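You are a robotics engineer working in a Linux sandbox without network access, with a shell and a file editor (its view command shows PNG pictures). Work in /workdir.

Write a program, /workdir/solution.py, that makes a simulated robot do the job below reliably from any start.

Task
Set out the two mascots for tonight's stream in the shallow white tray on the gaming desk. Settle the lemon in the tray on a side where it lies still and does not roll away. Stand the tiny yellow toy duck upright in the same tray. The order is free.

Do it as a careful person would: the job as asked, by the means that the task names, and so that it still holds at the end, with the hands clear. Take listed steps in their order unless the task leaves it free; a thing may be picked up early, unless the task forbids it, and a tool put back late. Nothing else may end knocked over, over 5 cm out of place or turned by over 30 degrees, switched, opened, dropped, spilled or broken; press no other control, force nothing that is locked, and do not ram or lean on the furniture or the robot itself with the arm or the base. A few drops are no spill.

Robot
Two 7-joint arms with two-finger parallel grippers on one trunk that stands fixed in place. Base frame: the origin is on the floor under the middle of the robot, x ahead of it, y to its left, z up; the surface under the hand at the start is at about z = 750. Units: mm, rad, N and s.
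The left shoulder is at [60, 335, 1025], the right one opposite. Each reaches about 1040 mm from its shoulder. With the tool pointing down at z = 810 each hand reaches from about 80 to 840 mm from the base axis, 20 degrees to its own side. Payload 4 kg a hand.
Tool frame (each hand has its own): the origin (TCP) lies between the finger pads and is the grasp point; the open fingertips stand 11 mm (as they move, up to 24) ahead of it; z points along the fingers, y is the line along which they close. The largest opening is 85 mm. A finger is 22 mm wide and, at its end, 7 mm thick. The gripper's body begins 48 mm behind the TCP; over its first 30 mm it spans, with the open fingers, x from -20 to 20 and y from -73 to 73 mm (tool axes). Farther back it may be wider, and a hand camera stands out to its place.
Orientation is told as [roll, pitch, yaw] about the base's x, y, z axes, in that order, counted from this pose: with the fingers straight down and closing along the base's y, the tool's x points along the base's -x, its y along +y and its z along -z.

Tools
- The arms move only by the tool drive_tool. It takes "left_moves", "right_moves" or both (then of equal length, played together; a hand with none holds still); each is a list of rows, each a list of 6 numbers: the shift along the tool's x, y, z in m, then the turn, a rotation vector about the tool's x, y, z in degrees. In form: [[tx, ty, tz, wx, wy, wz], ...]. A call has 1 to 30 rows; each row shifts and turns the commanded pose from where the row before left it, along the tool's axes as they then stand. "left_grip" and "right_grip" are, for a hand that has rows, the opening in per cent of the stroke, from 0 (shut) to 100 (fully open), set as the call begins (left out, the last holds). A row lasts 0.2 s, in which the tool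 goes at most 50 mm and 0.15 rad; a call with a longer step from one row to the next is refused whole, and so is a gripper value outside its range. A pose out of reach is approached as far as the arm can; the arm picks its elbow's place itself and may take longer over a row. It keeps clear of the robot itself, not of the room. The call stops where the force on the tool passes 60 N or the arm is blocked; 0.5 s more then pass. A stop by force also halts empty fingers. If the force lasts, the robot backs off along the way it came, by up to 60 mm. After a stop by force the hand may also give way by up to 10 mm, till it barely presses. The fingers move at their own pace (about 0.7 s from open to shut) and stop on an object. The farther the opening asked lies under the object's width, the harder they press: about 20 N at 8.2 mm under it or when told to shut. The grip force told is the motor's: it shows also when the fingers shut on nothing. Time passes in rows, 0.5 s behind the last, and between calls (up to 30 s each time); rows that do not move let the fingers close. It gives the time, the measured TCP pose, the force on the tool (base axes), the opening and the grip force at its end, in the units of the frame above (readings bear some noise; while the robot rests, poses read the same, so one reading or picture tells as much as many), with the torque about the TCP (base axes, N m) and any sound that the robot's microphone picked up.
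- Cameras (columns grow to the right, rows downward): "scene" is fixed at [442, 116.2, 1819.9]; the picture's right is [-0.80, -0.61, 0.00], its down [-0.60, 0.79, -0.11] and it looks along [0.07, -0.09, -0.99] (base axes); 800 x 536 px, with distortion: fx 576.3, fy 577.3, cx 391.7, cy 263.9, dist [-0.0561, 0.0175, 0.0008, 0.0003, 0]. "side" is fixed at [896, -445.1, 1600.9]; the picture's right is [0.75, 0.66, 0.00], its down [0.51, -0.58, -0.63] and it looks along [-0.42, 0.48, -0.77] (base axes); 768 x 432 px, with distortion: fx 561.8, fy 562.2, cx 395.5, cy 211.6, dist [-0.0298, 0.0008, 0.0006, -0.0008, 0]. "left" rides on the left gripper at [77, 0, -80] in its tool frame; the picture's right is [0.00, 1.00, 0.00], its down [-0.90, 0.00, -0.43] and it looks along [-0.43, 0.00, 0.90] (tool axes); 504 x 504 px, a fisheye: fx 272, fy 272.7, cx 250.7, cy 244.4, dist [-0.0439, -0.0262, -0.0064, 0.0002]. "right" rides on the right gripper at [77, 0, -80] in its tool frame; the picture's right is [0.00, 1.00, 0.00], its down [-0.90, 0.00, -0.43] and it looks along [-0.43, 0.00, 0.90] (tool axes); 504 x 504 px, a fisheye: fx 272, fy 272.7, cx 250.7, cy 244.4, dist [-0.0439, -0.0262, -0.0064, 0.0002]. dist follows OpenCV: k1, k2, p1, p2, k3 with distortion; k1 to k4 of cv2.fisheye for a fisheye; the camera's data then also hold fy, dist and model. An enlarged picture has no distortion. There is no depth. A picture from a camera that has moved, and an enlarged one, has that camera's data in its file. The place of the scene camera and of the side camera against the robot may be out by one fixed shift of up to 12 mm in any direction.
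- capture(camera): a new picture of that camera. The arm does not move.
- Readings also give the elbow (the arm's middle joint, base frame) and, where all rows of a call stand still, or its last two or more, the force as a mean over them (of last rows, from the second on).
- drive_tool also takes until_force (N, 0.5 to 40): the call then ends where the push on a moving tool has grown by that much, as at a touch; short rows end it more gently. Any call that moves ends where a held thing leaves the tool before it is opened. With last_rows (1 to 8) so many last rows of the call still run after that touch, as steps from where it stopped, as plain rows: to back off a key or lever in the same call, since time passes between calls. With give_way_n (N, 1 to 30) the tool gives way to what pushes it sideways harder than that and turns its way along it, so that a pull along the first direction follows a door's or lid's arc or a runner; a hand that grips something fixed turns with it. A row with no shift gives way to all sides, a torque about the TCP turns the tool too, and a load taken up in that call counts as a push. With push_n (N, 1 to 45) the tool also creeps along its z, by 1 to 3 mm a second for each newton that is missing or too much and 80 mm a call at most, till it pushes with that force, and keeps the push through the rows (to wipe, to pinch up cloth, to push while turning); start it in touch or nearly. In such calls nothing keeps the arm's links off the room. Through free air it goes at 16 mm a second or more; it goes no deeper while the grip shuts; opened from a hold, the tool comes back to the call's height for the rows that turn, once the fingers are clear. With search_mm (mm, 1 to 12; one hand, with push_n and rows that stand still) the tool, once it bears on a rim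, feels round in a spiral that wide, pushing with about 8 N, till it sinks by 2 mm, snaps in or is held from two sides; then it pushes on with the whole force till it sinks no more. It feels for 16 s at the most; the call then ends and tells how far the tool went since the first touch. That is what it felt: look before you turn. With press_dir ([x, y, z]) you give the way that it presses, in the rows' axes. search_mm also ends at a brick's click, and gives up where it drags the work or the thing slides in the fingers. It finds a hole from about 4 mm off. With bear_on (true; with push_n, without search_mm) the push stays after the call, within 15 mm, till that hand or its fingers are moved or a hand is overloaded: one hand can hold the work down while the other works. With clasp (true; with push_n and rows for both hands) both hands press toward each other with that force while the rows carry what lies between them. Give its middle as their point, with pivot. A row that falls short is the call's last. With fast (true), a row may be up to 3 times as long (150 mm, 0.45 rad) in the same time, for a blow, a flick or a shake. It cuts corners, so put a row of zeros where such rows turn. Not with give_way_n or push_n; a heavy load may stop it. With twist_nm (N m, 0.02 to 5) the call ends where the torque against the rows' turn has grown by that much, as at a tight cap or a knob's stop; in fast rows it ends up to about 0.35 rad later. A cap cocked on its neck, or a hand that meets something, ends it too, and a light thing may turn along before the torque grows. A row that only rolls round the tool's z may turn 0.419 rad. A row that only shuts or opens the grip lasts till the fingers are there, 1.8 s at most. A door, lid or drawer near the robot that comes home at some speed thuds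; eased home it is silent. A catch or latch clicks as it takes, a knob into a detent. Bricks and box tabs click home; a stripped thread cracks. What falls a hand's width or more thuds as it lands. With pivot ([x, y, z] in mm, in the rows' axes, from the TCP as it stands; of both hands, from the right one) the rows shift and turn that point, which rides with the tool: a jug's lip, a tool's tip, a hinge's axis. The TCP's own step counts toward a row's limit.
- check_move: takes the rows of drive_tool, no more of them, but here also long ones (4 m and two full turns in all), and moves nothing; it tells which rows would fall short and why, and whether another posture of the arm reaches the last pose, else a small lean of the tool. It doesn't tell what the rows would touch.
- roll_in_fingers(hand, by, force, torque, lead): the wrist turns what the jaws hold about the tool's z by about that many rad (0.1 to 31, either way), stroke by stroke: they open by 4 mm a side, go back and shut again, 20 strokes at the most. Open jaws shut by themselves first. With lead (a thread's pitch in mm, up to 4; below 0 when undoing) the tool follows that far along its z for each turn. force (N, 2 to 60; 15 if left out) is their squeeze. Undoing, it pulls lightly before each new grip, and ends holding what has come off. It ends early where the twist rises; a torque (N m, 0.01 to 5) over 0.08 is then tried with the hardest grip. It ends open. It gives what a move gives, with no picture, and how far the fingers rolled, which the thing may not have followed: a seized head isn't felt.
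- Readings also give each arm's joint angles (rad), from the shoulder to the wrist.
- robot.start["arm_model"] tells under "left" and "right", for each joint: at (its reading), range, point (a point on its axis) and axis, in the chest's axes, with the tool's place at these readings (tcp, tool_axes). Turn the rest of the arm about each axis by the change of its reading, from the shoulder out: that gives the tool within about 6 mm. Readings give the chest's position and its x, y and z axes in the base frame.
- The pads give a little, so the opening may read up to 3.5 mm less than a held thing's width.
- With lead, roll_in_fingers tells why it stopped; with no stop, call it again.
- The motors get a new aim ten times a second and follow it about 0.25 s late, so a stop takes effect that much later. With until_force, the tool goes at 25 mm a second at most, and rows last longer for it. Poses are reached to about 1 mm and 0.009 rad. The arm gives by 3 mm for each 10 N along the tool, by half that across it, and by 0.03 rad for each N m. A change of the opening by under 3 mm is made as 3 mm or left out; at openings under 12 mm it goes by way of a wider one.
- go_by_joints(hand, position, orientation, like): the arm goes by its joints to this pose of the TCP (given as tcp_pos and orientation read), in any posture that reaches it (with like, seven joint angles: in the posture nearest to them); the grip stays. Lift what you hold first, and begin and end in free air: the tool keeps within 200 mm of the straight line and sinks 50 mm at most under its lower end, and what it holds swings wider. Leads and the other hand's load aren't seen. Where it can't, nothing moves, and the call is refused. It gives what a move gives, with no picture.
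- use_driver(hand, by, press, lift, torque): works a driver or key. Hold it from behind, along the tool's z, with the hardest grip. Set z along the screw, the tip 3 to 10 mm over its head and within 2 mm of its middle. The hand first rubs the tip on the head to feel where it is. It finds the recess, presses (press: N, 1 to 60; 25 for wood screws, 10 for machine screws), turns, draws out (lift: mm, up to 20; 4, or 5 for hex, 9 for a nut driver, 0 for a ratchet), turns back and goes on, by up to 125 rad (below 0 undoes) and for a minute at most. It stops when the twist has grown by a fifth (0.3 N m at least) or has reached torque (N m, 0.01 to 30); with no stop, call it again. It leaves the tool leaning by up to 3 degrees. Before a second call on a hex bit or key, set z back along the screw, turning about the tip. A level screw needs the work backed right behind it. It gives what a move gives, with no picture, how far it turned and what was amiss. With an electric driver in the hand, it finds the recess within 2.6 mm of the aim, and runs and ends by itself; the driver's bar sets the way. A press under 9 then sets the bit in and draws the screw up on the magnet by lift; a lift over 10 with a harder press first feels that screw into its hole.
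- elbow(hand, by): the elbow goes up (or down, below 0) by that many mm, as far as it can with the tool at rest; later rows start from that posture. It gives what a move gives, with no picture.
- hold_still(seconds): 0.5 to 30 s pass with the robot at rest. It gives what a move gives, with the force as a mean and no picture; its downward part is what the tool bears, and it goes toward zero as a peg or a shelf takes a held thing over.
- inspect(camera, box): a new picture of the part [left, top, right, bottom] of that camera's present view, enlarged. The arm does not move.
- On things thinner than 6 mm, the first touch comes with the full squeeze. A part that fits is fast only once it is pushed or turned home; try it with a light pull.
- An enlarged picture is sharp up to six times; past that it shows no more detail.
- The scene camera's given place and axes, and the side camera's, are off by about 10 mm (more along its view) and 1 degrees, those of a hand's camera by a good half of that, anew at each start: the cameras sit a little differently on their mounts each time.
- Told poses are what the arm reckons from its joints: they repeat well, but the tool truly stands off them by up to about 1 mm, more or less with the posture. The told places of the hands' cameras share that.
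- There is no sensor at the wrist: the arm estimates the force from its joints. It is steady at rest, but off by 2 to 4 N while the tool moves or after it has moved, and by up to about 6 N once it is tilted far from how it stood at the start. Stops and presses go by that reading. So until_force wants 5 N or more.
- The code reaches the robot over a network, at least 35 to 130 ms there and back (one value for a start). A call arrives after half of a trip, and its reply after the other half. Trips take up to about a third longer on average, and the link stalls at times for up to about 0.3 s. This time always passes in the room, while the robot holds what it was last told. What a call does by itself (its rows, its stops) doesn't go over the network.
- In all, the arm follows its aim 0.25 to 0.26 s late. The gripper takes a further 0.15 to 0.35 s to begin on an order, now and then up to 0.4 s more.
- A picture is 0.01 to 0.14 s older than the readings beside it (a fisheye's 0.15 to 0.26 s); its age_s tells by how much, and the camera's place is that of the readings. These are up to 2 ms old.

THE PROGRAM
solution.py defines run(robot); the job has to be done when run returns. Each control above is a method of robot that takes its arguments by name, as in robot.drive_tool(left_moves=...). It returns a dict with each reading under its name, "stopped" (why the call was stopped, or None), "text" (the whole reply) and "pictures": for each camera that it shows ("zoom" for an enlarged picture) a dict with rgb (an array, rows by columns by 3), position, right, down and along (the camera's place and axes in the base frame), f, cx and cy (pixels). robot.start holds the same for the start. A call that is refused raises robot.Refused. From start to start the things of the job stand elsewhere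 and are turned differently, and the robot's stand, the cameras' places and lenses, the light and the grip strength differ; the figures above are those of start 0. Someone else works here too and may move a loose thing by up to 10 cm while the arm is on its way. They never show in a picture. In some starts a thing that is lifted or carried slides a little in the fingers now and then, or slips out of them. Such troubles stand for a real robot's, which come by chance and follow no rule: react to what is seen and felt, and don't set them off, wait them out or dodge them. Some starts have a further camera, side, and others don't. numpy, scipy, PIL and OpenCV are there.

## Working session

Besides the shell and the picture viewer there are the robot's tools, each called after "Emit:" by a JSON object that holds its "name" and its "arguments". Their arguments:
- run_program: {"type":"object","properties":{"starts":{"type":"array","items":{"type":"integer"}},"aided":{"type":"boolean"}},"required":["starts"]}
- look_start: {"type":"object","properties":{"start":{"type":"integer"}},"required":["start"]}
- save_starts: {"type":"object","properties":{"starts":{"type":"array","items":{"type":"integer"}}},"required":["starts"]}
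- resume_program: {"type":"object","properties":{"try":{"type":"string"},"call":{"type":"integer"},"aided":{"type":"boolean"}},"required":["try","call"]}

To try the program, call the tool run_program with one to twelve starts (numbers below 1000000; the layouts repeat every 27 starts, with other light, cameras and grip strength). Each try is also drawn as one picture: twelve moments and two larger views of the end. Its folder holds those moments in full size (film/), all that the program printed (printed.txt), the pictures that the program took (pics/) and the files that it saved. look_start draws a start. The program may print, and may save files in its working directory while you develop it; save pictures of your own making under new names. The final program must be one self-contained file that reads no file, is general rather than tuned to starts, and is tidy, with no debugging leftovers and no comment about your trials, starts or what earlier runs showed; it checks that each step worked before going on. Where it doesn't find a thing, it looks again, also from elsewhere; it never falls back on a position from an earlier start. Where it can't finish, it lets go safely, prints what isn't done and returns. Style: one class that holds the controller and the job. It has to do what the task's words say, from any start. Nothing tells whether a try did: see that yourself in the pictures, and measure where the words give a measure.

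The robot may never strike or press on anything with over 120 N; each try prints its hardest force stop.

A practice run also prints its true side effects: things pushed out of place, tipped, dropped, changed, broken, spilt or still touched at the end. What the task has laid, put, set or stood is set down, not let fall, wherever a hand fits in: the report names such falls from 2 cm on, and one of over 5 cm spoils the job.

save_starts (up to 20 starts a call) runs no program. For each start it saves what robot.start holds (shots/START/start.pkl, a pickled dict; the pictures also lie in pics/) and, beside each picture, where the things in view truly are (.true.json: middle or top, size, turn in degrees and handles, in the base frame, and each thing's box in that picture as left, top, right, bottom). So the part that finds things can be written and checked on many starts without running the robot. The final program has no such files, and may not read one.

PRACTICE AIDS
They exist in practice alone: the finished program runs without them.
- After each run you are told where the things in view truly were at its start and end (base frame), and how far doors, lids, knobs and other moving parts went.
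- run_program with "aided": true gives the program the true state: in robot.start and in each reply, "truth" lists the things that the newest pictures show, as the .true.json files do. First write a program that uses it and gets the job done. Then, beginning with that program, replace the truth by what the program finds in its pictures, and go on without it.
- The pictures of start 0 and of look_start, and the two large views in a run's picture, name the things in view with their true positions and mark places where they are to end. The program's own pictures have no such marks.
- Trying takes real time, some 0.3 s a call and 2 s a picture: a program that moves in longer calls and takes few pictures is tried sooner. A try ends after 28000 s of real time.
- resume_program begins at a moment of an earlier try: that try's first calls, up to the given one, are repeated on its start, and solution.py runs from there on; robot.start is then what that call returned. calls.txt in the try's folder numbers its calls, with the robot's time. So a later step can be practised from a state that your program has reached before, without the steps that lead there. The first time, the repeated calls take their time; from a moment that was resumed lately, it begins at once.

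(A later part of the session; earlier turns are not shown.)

```bash
cd /workdir; cat parts/d_job.py; cat parts/dev.py; cat mk.sh
```

```text
    def see(self, camera, thing, near=None, like=None, tilt_weight=9.0):
        """A mascot's pose as a camera shows it now, or None; near and like are its expected place and axes."""
        picture = self.look(camera)
        spots = [s for s in yellow_spots(picture, thing) if 100 < s[0] < 950 and abs(s[1]) < 700]
        if near is not None:
            spots = [near] + sorted(spots, key=lambda spot: np.linalg.norm(spot - near))
        families = [resting_turns(thing)]
        if like is not None:
            families.insert(0, [like @ turn(UP, angle) for angle in (0, 40, -40)])
        for spot in spots[:5]:
            close = self.enlarge(camera, picture, spot, thing["look"])
            directions = None if close is None else outline(close, spot, thing["look"])
            for turns in families if directions is not None else ():
                pose = fit_pose(thing, close["position"], directions, turns, tilt_weight)
                if pose:
                    return pose
        return None

    # ---- the tray

    def in_room(self, local):
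        return self.tray[1] + self.tray[0] @ local

    def in_tray_frame(self, points):
        return (points - self.tray[1]) @ self.tray[0]

    def hover(self, hand, point, ahead, height):
        """Hold the hand upright at a height, so far ahead of a point that its camera is over it."""
        return any(self.travel(hand, np.r_[(point + ahead * level(heading))[:2], height], aim(heading))
                   for heading in (0, -45, 45, -90))

    def find_tray(self, hand):
        """Measure the tray from straight above, looking for it where it is not yet known."""
        lookouts = [(340, -150), (340, -50), (400, -230), (280, -150)]
        if self.tray is not None:
            lookouts.insert(0, None)
        for lookout in lookouts:
            if lookout is not None:
                tray = self.hover(hand, np.r_[lookout, 0], 55, DESK + 230) and tray_in(self.look(hand))
                if not tray:
                    continue
                self.tray = tray
            for _ in range(2):
                tray = self.hover(hand, self.tray[1], 55, DESK + 160) and tray_in(self.look(hand))
                if not tray:
                    break
                moved, self.tray = np.linalg.norm(tray[1] - self.tray[1]), tray
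                if moved < 30:
                    return
        raise RuntimeError("the tray is not to be seen")

    def calibrate(self, hand):
        """Learn how the hand's camera sits on its mount, from its fingertips over the white tray."""
        if hand in self.camera_shift:
            return
        for heading in (0, -45, 45, -90, 90):
            axes = aim(heading)
            place = self.in_room((8, 0, 85)) - 48 * level(heading)
            if not self.travel(hand, place, axes):
                continue
            self.grip(hand, 40)
            self.call("hold_still", seconds=0.5)
            place, axes = self.pose(hand)
            close = self.enlarge(hand, self.look(hand), place + 20 * axes[:, 2], 46)
            shift = None if close is None else camera_shift_in(close, place, axes, self.width(hand))
            if shift is not None:
                self.camera_shift[hand] = shift
            self.find_tray(hand)
            if shift is not None:
                return
        raise RuntimeError(f"the {hand} hand's camera does not show its fingertips")

    def meets_rim(self, place, axes, opening):
        """Whether fingers that shut from this opening would meet the tray's wall."""
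        swept = np.array(list(itertools.product(np.linspace(-11, 11, 7), np.linspace(-1, 1, 21) * (opening / 2 + 8),
                                                tip_reach(opening) - np.array([0, 8, 16]))))
        local = self.in_tray_frame(place + swept @ axes.T)
        outside = (np.abs(local[:, :2]) - TRAY_HALF).max(1)
        return np.any((outside > -7) & (outside < 2) & (local[:, 2] < RIM - FLOOR + 1))

    # ---- finding and taking a mascot

    def on_perch_side(self, point):
        return np.linalg.norm((point - self.tray[1])[:2]) > 400

    def look_closely(self, hand, thing, point):
        if thing is DUCK and self.on_perch_side(point):
            axes = aim(PERCH_HEADINGS[0], SLANT)
            there = self.travel(hand, point - 150 * axes[:, 2], axes)
        else:
            there = self.hover(hand, point, 55, point[2] + 130)
        return self.see(hand, thing, point) if there else None

    def locate(self, hand, thing):
        """Search for a mascot with all cameras and from several places, and measure it from close by."""
        if thing is DUCK:
            lookouts = [((200, 260, 250), aim(30, 25)), ((60, 0, 200), aim(0)), ((220, 130, 220), aim(0, 10)),
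                        ((100, 200, 240), aim(45)), ((30, -90, 240), aim(-20, 10))]
        else:
            lookouts = [((90, -200, 240), aim(-45)), ((60, 0, 240), aim(0)), ((60, -330, 260), aim(-90))]
        for lookout in [None] + lookouts:
            if lookout and not self.travel(hand, self.tray[1] + lookout[0], lookout[1]):
                continue
            for camera in [hand] + self.fixed_cameras:
                rough = self.see(camera, thing)
                pose = rough and self.look_closely(hand, thing, rough[1])
                if pose:
                    return pose
        return None

    def close_in(self, hand, thing, pose, place, axes, opening):
        """Bring the open fingers to a place by a mascot, following it by eye.

        Gives the mascot's newest pose and "there", "blocked" or, if it is not as it was, "changed".
        """
        offset = place - pose[1]
        first = thing["stops"][0]
        for distance in thing["stops"]:
            goal = pose[1] + offset - distance * axes[:, 2]
            if not (self.travel(hand, goal, axes) if distance == first else self.move(hand, goal, axes, touch=8)):
                return pose, "blocked"
            if distance == first:
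                self.grip(hand, opening)
            seen = self.see(hand, thing, pose[1], pose[0])
            if seen is None:
                return (pose, "there") if distance == 0 else (None, "changed")
            if (np.linalg.norm(seen[1] - pose[1]) > 5 + 0.1 * distance
                    or abs(seen[0][:, thing["axis"]] @ pose[0][:, thing["axis"]]) < 0.96):
                return seen, "changed"
            pose = seen
        return pose, "there"

    # ---- the duck

    def duck_grasp(self, pose, axes, shift=0.0):
        """The TCP's place, and the opening, with the fingertips on the ground to both sides of the duck's body."""
        duck_axes, middle = pose
        one, other = extent(DUCK, duck_axes, axes[:, 1]), extent(DUCK, duck_axes, -axes[:, 1])
        opening = one + other + 15
        beside_body = (shift - 11 * np.clip(axes[2, 0] / np.sin(np.radians(SLANT)), -1, 1),
                       (other - one) / 2, tip_reach(opening))
        place = middle - axes @ beside_body
        place[2] = middle[2] - extent(DUCK, duck_axes, -UP) + fingers_depth(axes, opening)
        return place, axes, opening

    def duck_grasps(self, pose):
        """Ways to take the duck, best first; the last value tells whether the fingers may feel for the ground."""
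        duck_axes, middle = pose
        lying = duck_axes[2, 2] < 0.8
        lengthwise = heading_of(-duck_axes[:, 2] if lying else duck_axes[:, 0])
        perched = middle[2] > DESK + 80
        ways = []
        if self.on_perch_side(middle):
            ways += [[(aim(heading, SLANT if perched else SLANT / 2), 0)] for heading in PERCH_HEADINGS]
        if lying and -68 < lengthwise < -22 and np.all(np.abs(self.in_tray_frame(middle)[:2]) < (45, 25)):
            ways.append([(aim(lengthwise, 90 - SLANT, camera_over=True), 0)])
        for across, shift in ((0, 3), (0, -3), (90, 0), (90, 5), (90, -5), (90, 8), (90, -8), (45, 0), (135, 0)):
            both = [(aim(lengthwise + across), shift), (aim(lengthwise + across + 180), -shift)]
            ways += [] if perched else [sorted(both, key=lambda way: way[0][:, 0] @ level(40))]
        clear, cornered = [], []
        for way in ways:
            for place, axes, opening in (self.duck_grasp(pose, axes, shift) for axes, shift in way):
                if self.posture("left", place, axes) is None:
                    continue
                if not self.meets_rim(place + UP, axes, opening):
                    clear.append((place, axes, opening, True))
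                else:
                    cornered.append((np.r_[place[:2], RIM + 1.5 + fingers_depth(axes, opening)], axes, opening, False))
                break
        return clear + cornered

    def take_duck(self, pose, place, axes, opening, feel):
        """Grip the duck; gives its newest pose and "held", "blocked" or "changed"."""
        seen, outcome = self.close_in("left", DUCK, pose, place + 6 * UP, axes, opening)
        if outcome != "there":
            return seen, outcome
        shift = seen[1] - pose[1]
        self.move("left", place + shift + 6 * UP, axes, touch=8)
        if feel:
            if self.feel_down("left", place + shift, axes) > 4.5:
                return seen, "blocked"
            self.move("left", self.pose("left")[0] + 1.2 * UP, axes)
        else:
            self.move("left", place + shift * (1, 1, 0), axes, step=1, touch=6)
        self.grip("left", 0)
        if self.holds("left") and self.width("left") < opening - 6:
            return seen, "held"
        self.grip("left", opening)
        return None, "blocked"

    def duck_goal(self, held):
        """Where the hand sets the duck down: upright in its place or, if it is not held so, lying ready for that.

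        held is the duck's pose in the tool's axes. Gives the TCP's place, the axes and whether the duck will stand.
        """
        crown = held[0][:, 2]
        slant, roll = np.degrees([np.arctan2(-crown[0], -crown[2]), np.arcsin(crown[1])])
        stands = -35 < slant < SLANT + 22 and abs(roll) < 30
        if stands:
            choices = [turn(level(heading), np.clip(roll, -15, 15)) @ aim(heading, np.clip(slant, -20, SLANT + 4))
                       for heading in (-30, -40, -20, -52)]
        else:
            choices = [aim(heading - heading_of(aim(0) @ -crown)) for heading in (-45, -55, -35, -62, -28)]
        for axes in choices:
            place = self.in_room(DUCK_PLACE if stands else (10, 0, 0)) - axes @ held[1]
            place[2] = FLOOR + max(extent(DUCK, axes @ held[0], -UP) - axes[2] @ held[1],
                                   fingers_depth(axes, self.width("left")))
            if all(self.posture("left", place + lift * UP, axes) is not None for lift in (0, 35)):
                return place, axes, stands
        raise RuntimeError("the left hand cannot reach the tray")

    def bring_duck(self, pose):
        """Carry the gripped duck low to the tray and set it down; tells whether it was stood in its place."""
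        start, start_axes = self.pose("left")
        held = start_axes.T @ pose[0], start_axes.T @ (pose[1] - start) * (1, 0, 1)
        place, axes, stands = self.duck_goal(held)
        way, height = start - place, max(start[2] + 14, DESK + 75)
        self.move("left", np.r_[start[:2] - 25 * start_axes[:2, 2], height], start_axes, step=10)
        route = [(place + 32 * UP, axes)]
        if np.linalg.norm(way[:2]) > 300:
            route[:0] = [(np.r_[place[:2] + way[:2] * (0.86, 0.55), height], start_axes),
                         (np.r_[place[:2] + way[:2] * 0.33, DESK + 85], axes)]
        for waypoint in route:
            arrived = self.holds("left") and self.swing("left", *waypoint)
        if arrived:
            now, now_axes = self.pose("left")
            seen = self.see("left", DUCK, now + now_axes @ held[1], now_axes @ held[0], tilt_weight=3.0)
            if seen and np.linalg.norm(now_axes.T @ (seen[1] - now) - held[1]) < 16:
                place, axes, stands = self.duck_goal((now_axes.T @ seen[0], now_axes.T @ (seen[1] - now)))
            arrived = self.swing("left", place + 20 * UP, axes)
        if not (arrived and self.holds("left")):
            self.put_down_here("left")
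            return False
        self.feel_down("left", place, axes)
        stands = stands and self.holds("left")
        self.let_go("left")
        return stands

    def duck_stands(self, hand):
        """Whether the duck stands in the tray's near end, seen by a hand over the tray."""
        pose = self.see(hand, DUCK, self.in_room(DUCK_PLACE) + 8 * UP)
        if pose is None:
            return False
        along, across, height = self.in_tray_frame(pose[1])
        return pose[0][2, 2] > 0.94 and -68 < along < -33 and abs(across) < 42 and height < 16

    def stand_duck(self):
        pose, blocked = None, 0
        for _ in range(18):
            pose = pose or self.locate("left", DUCK)
            grasps = pose and self.duck_grasps(pose)
            if not grasps:
                return False
            pose, outcome = self.take_duck(pose, *grasps[blocked % len(grasps)])
            blocked += outcome == "blocked"
            if outcome != "held":
                continue
            stood, pose, blocked = self.bring_duck(pose), None, 0
            self.call("hold_still", seconds=1.5)
            self.find_tray("left")
            if stood and self.duck_stands("left"):
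                return True
        return False

    # ---- the lemon

    def lemon_plans(self, pose, goal):
        """Grips and the poses that lay the lemon at a goal on the same side, along the tray; upright hands first."""
        lengthwise, middle = heading_of(pose[0][:, 0]), pose[1]
        model = self.robot.start["arm_model"]["right"]
        outward = (middle - self.chain("right", np.array(model["at"]))[2][1]) * (1, 1, 0)
        spin = (heading_of(self.tray[0][:, 0]) - lengthwise + 90) % 180 - 90
        spins = [spin] + [spin - 180 * np.sign(spin)] * int(abs(spin) > 25)
        plans = []
        for lean, spin, flip in itertools.product((0, 8, 15, 22), spins, (0, 180)):
            axes = turn(np.cross(UP, outward), lean) @ aim(lengthwise + flip)
            end_axes = turn(UP, spin) @ axes
            place, end = middle - 7 * axes[:, 2], goal - 7 * end_axes[:, 2]
            postures = [self.posture("right", *p) for p in ((place, axes), (end, end_axes))]
            if all(p is not None for p in postures) and np.abs(postures[0] - postures[1]).max() < 3.6:
                plans.append((place, axes, end, end_axes))
        return plans

    def carry_lemon(self, local_goal):
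        """Lay the lemon at a place in the tray's frame; tells whether it was set down there."""
        pose, blocked = None, 0
        for _ in range(10):
            pose = pose or self.locate("right", LEMON)
            plans = pose and self.lemon_plans(pose, self.in_room(local_goal) + 28 * UP)
            if not plans:
                return False
            place, axes, end, end_axes = plans[blocked % len(plans)]
            seen, outcome = self.close_in("right", LEMON, pose, place, axes, 71)
            blocked += outcome == "blocked"
            if outcome != "there":
                pose = seen
                continue
            place, pose = place + seen[1] - pose[1], None
            self.move("right", place, axes, touch=8)
            self.grip("right", 0)
            arrived = False
            if self.holds("right") and self.width("right") > 45:
                self.move("right", place + 38 * UP, axes, step=10)
                above = end + 35 * UP
                arrived = self.holds("right") and (self.move("right", above, end_axes, step=16)
                                                   or self.holds("right") and self.swing("right", above, end_axes))
            if arrived and self.holds("right"):
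                self.feel_down("right", end, end_axes)
                if self.holds("right"):
                    self.let_go("right")
                    return True
            self.put_down_here("right")
            self.call("hold_still", seconds=3)
        return False

    def lemon_lies_still(self):
        """Whether the lemon lies at rest on the tray's floor, seen by the right hand over the tray."""
        last = None
        for _ in range(5):
            pose = self.see("right", LEMON, self.in_room(LEMON_PLACE) + 28 * UP if last is None else last)
            if pose is None or np.any(np.abs(self.in_tray_frame(pose[1])[:2]) > TRAY_HALF - (33, 24)):
                return False
            if last is not None and np.linalg.norm(pose[1] - last) < 1.5:
                return True
            last = pose[1]
            self.call("hold_still", seconds=2)
        return False

    # ---- the job

    def use(self, hand):
        """Get the other hand out of the way and this one ready to work."""
        self.rest("right" if hand == "left" else "left")
        if self.tray is None:
            self.find_tray(hand)
        self.calibrate(hand)

    def set_out(self):
        duck_done = lemon_done = False
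        try:
            for round_ in range(4):
                if not duck_done:
                    if round_ > 0:
                        self.use("right")
                        lemon_done = False
                        self.carry_lemon(LEMON_ASIDE)
                    self.use("left")
                    duck_done = self.stand_duck()
                self.use("right")
                laid = self.carry_lemon(LEMON_PLACE)
                self.find_tray("right")
                lemon_done = laid and self.lemon_lies_still()
                duck_done = duck_done and self.duck_stands("right")
                if duck_done and lemon_done:
                    break
        except (RuntimeError, self.robot.Refused) as trouble:
            print("Stopped:", trouble)
        finally:
            for hand in ("right", "left"):
                self.put_down_here(hand)
                self.rest(hand)
        print("The duck stands in the tray." if duck_done else "Not done: standing the duck in the tray.")
        print("The lemon lies still in the tray." if lemon_done else "Not done: settling the lemon in the tray.")


def run(robot):
    MascotSetter(robot).set_out()


# ---------------- development tail
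import pickle, builtins, traceback
np.set_printoptions(precision=1,suppress=True,linewidth=250)
LOG=open('log.txt','w')
def log(*a): builtins.print(*a,file=LOG,flush=True)
class Dev(MascotSetter):
    def __init__(s,robot):
        super().__init__(robot); s.T={t['name']:t for t in robot.start.get('truth') or []}; s.Q=[]; s.n=0; s.zooms=[]; s.d=0
    def call(s,control,**a):
        r=super().call(control,**a); s.n+=1
        for t in r.get('truth') or []: s.T[t['name']]=t
        if control not in('capture','inspect'):
            s.Q.append((s.n,control,np.array(r['left_joint angles']),np.array(r['right_joint angles'])))
        if control in('drive_tool','go_by_joints'):
            h=a.get('hand') or ('left' if 'left_moves' in a else 'right')
            log('  '*s.d+'.',s.n,control[:2],h[0],'t%.0f'%r['time_s'],np.array(r[h+'_tcp_pos']),'q',np.round(r[h+'_joint angles'],1),'F',np.array(r[h+'_contact_force']),'w',r[h+'_width'],r[h+'_grip_force'],(r['stopped'] or '')[:75])
        return r
    def enlarge(s,camera,picture,point,radius):
        z=super().enlarge(camera,picture,point,radius)
        if z is not None: s.zooms.append(dict(n=s.n,cam=camera,pic=z,point=point,radius=radius,T={k:s.T.get(k) for k in('lemon','toy duck')}))
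        return z
    def see(s,camera,thing,*a,**k):
        r=super().see(camera,thing,*a,**k); t=s.T.get('toy duck' if thing is DUCK else 'lemon'); msg='None'
        if r:
            msg='%s yaw %.0f tilt %.0f crown %.0f'%(r[1],heading_of(r[0][:,0]),np.degrees(np.arccos(r[0][2,2])),heading_of(r[0][:,2]))
            if t: msg+=' ERR %s true tilt %s'%(r[1]+(r[0]@[2.2,0,5] if thing is DUCK else 0)-t['centre'],t['tilt'])
        log('  '*s.d+'see',s.n,camera,'duck' if thing is DUCK else 'lemon',msg); return r
def wrap(name):
    def f(s,*a,**k):
        log('  '*s.d+name,*[x for x in a if isinstance(x,str)]); s.d+=1
        try: r=getattr(super(Dev,s),name)(*a,**k)
        finally: s.d-=1
        out=r[1] if name in('take_duck','close_in') else (s.tray[1],round(heading_of(s.tray[0][:,0]),1)) if name=='find_tray' else s.camera_shift if name=='calibrate' else bool(r) if name=='locate' else r
        log('  '*s.d+name,'=>',out); return r
    setattr(Dev,name,f)
for _n in 'find_tray calibrate locate take_duck bring_duck duck_stands carry_lemon lemon_lies_still feel_down put_down_here'.split(): wrap(_n)
def run(robot):
    d=HOOK(robot) if 'HOOK' in globals() else Dev(robot)
    try: d.set_out()
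    except Exception: log(traceback.format_exc()); raise
    finally: pickle.dump(dict(Q=d.Q,zooms=d.zooms,tray=d.tray,start={k:v for k,v in robot.start.items() if k!='pictures'}),open('log.pkl','wb'))
#!/bin/bash
cd /workdir; cat parts/a_head.py parts/b_see.py parts/c_motion.py parts/d_job.py > final.py; cat final.py "$@" > solution.py; python -m py_compile solution.py && wc -l final.py
```

```bash
cd /workdir; grep -v '^ *\. ' runs/008_start23/log.txt; ls runs/008_start23 runs/008_start23/film; cat runs/008_start23/printed.txt
```

```text
find_tray left
find_tray => (array([ 337. , -113.1,  753. ]), np.float64(0.1))
calibrate left
  find_tray left
  find_tray => (array([ 338.4, -111.5,  753. ]), np.float64(0.1))
calibrate => {'left': array([-1.4,  1.4, 10. ])}
locate left
  see 17 left duck [699.7 370.4 849.4] yaw 81 tilt 0 crown 32 ERR [ 5.1  8.6 -7.6] true tilt 0
  see 21 left duck [697.  362.1 855.8] yaw 80 tilt 0 crown -133 ERR [ 2.4  0.2 -1.2] true tilt 0
locate => True
take_duck
  see 25 left duck [696.1 361.7 856.4] yaw 80 tilt 1 crown -150 ERR [ 1.4 -0.2 -0.5] true tilt 0
  see 29 left duck [719.3 299.9 857.5] yaw 61 tilt 1 crown 151 ERR [ 1.3 -0.2  0.5] true tilt 0
take_duck => changed
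take_duck
  see 34 left duck [719.4 300.3 856.1] yaw 60 tilt 0 crown -166 ERR [ 1.5  0.2 -0.9] true tilt 0
  see 37 left duck [719.3 300.5 856.5] yaw 61 tilt 1 crown -134 ERR [ 1.3  0.3 -0.4] true tilt 0
  see 40 left duck [719.4 301.  857. ] yaw 61 tilt 0 crown 168 ERR [1.5 0.9 0. ] true tilt 0
  feel_down left
  feel_down => 0.005011680986285683
take_duck => held
bring_duck
  see 50 left duck [ 290.7 -111.1  792.9] yaw -4 tilt 6 crown 137 ERR [ 1.5 -0.9  0.1] true tilt 2
  feel_down left
  feel_down => -0.18731454624651178
bring_duck => True
find_tray left
find_tray => (array([ 338.8, -111.6,  753. ]), np.float64(0.1))
duck_stands left
  see 61 left duck [ 287.3 -111.3  758. ] yaw -7 tilt 3 crown 49 ERR [-1.3 -1.3 -3.1] true tilt 0
duck_stands => True
calibrate right
  find_tray right
  find_tray => (array([ 337.7, -111.2,  753. ]), np.float64(0.0))
calibrate => {'left': array([-1.4,  1.4, 10. ]), 'right': array([ 1. , -3.7, -2.8])}
carry_lemon
  locate right
    see 74 right lemon [ 275.  -260.5  779. ] yaw -20 tilt 1 crown 160 ERR [-1.  -1.5  1. ] true tilt 0
    see 78 right lemon [ 274.8 -260.3  778.4] yaw -12 tilt 1 crown 168 ERR [-1.2 -1.3  0.4] true tilt 0
  locate => True
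  see 83 right lemon [ 275.5 -259.1  779.3] yaw -13 tilt 3 crown 167 ERR [-0.5 -0.1  1.3] true tilt 0
  see 86 right lemon [ 275.5 -258.7  779.8] yaw -13 tilt 4 crown 167 ERR [-0.5  0.3  1.8] true tilt 0
  see 89 right lemon [ 275.6 -258.6  779. ] yaw -12 tilt 8 crown 168 ERR [-0.4  0.4  1. ] true tilt 0
  feel_down right
  feel_down => 3.1681235188090113
carry_lemon => True
find_tray right
find_tray => (array([ 337.6, -111. ,  753. ]), np.float64(0.0))
lemon_lies_still
  see 102 right lemon [ 368.5 -113.3  778. ] yaw 2 tilt 3 crown -178 ERR [-0.5 -0.3 -3. ] true tilt 11
  see 105 right lemon [ 368.4 -113.4  778.3] yaw 2 tilt 3 crown -178 ERR [-0.6 -0.4 -2.7] true tilt 11
lemon_lies_still => True
duck_stands right
  see 107 right duck [ 286.5 -110.4  758. ] yaw -7 tilt 3 crown 49 ERR [-2.2 -0.4 -3.1] true tilt 0
duck_stands => True
put_down_here right
put_down_here => None
put_down_here left
put_down_here => None
runs/008_start23:
calls.txt
film
film.png
log.pkl
log.txt
pics
printed.txt
solution.py

runs/008_start23/film:
00_0s.png
01_11s.png
02_24s.png
03_29s.png
04_42s.png
05_56s.png
06_68s.png
07_82s.png
08_97s.png
09_102s.png
10_115s.png
11_125s.png
The duck stands in the tray.
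The lemon lies still in the tray.
```

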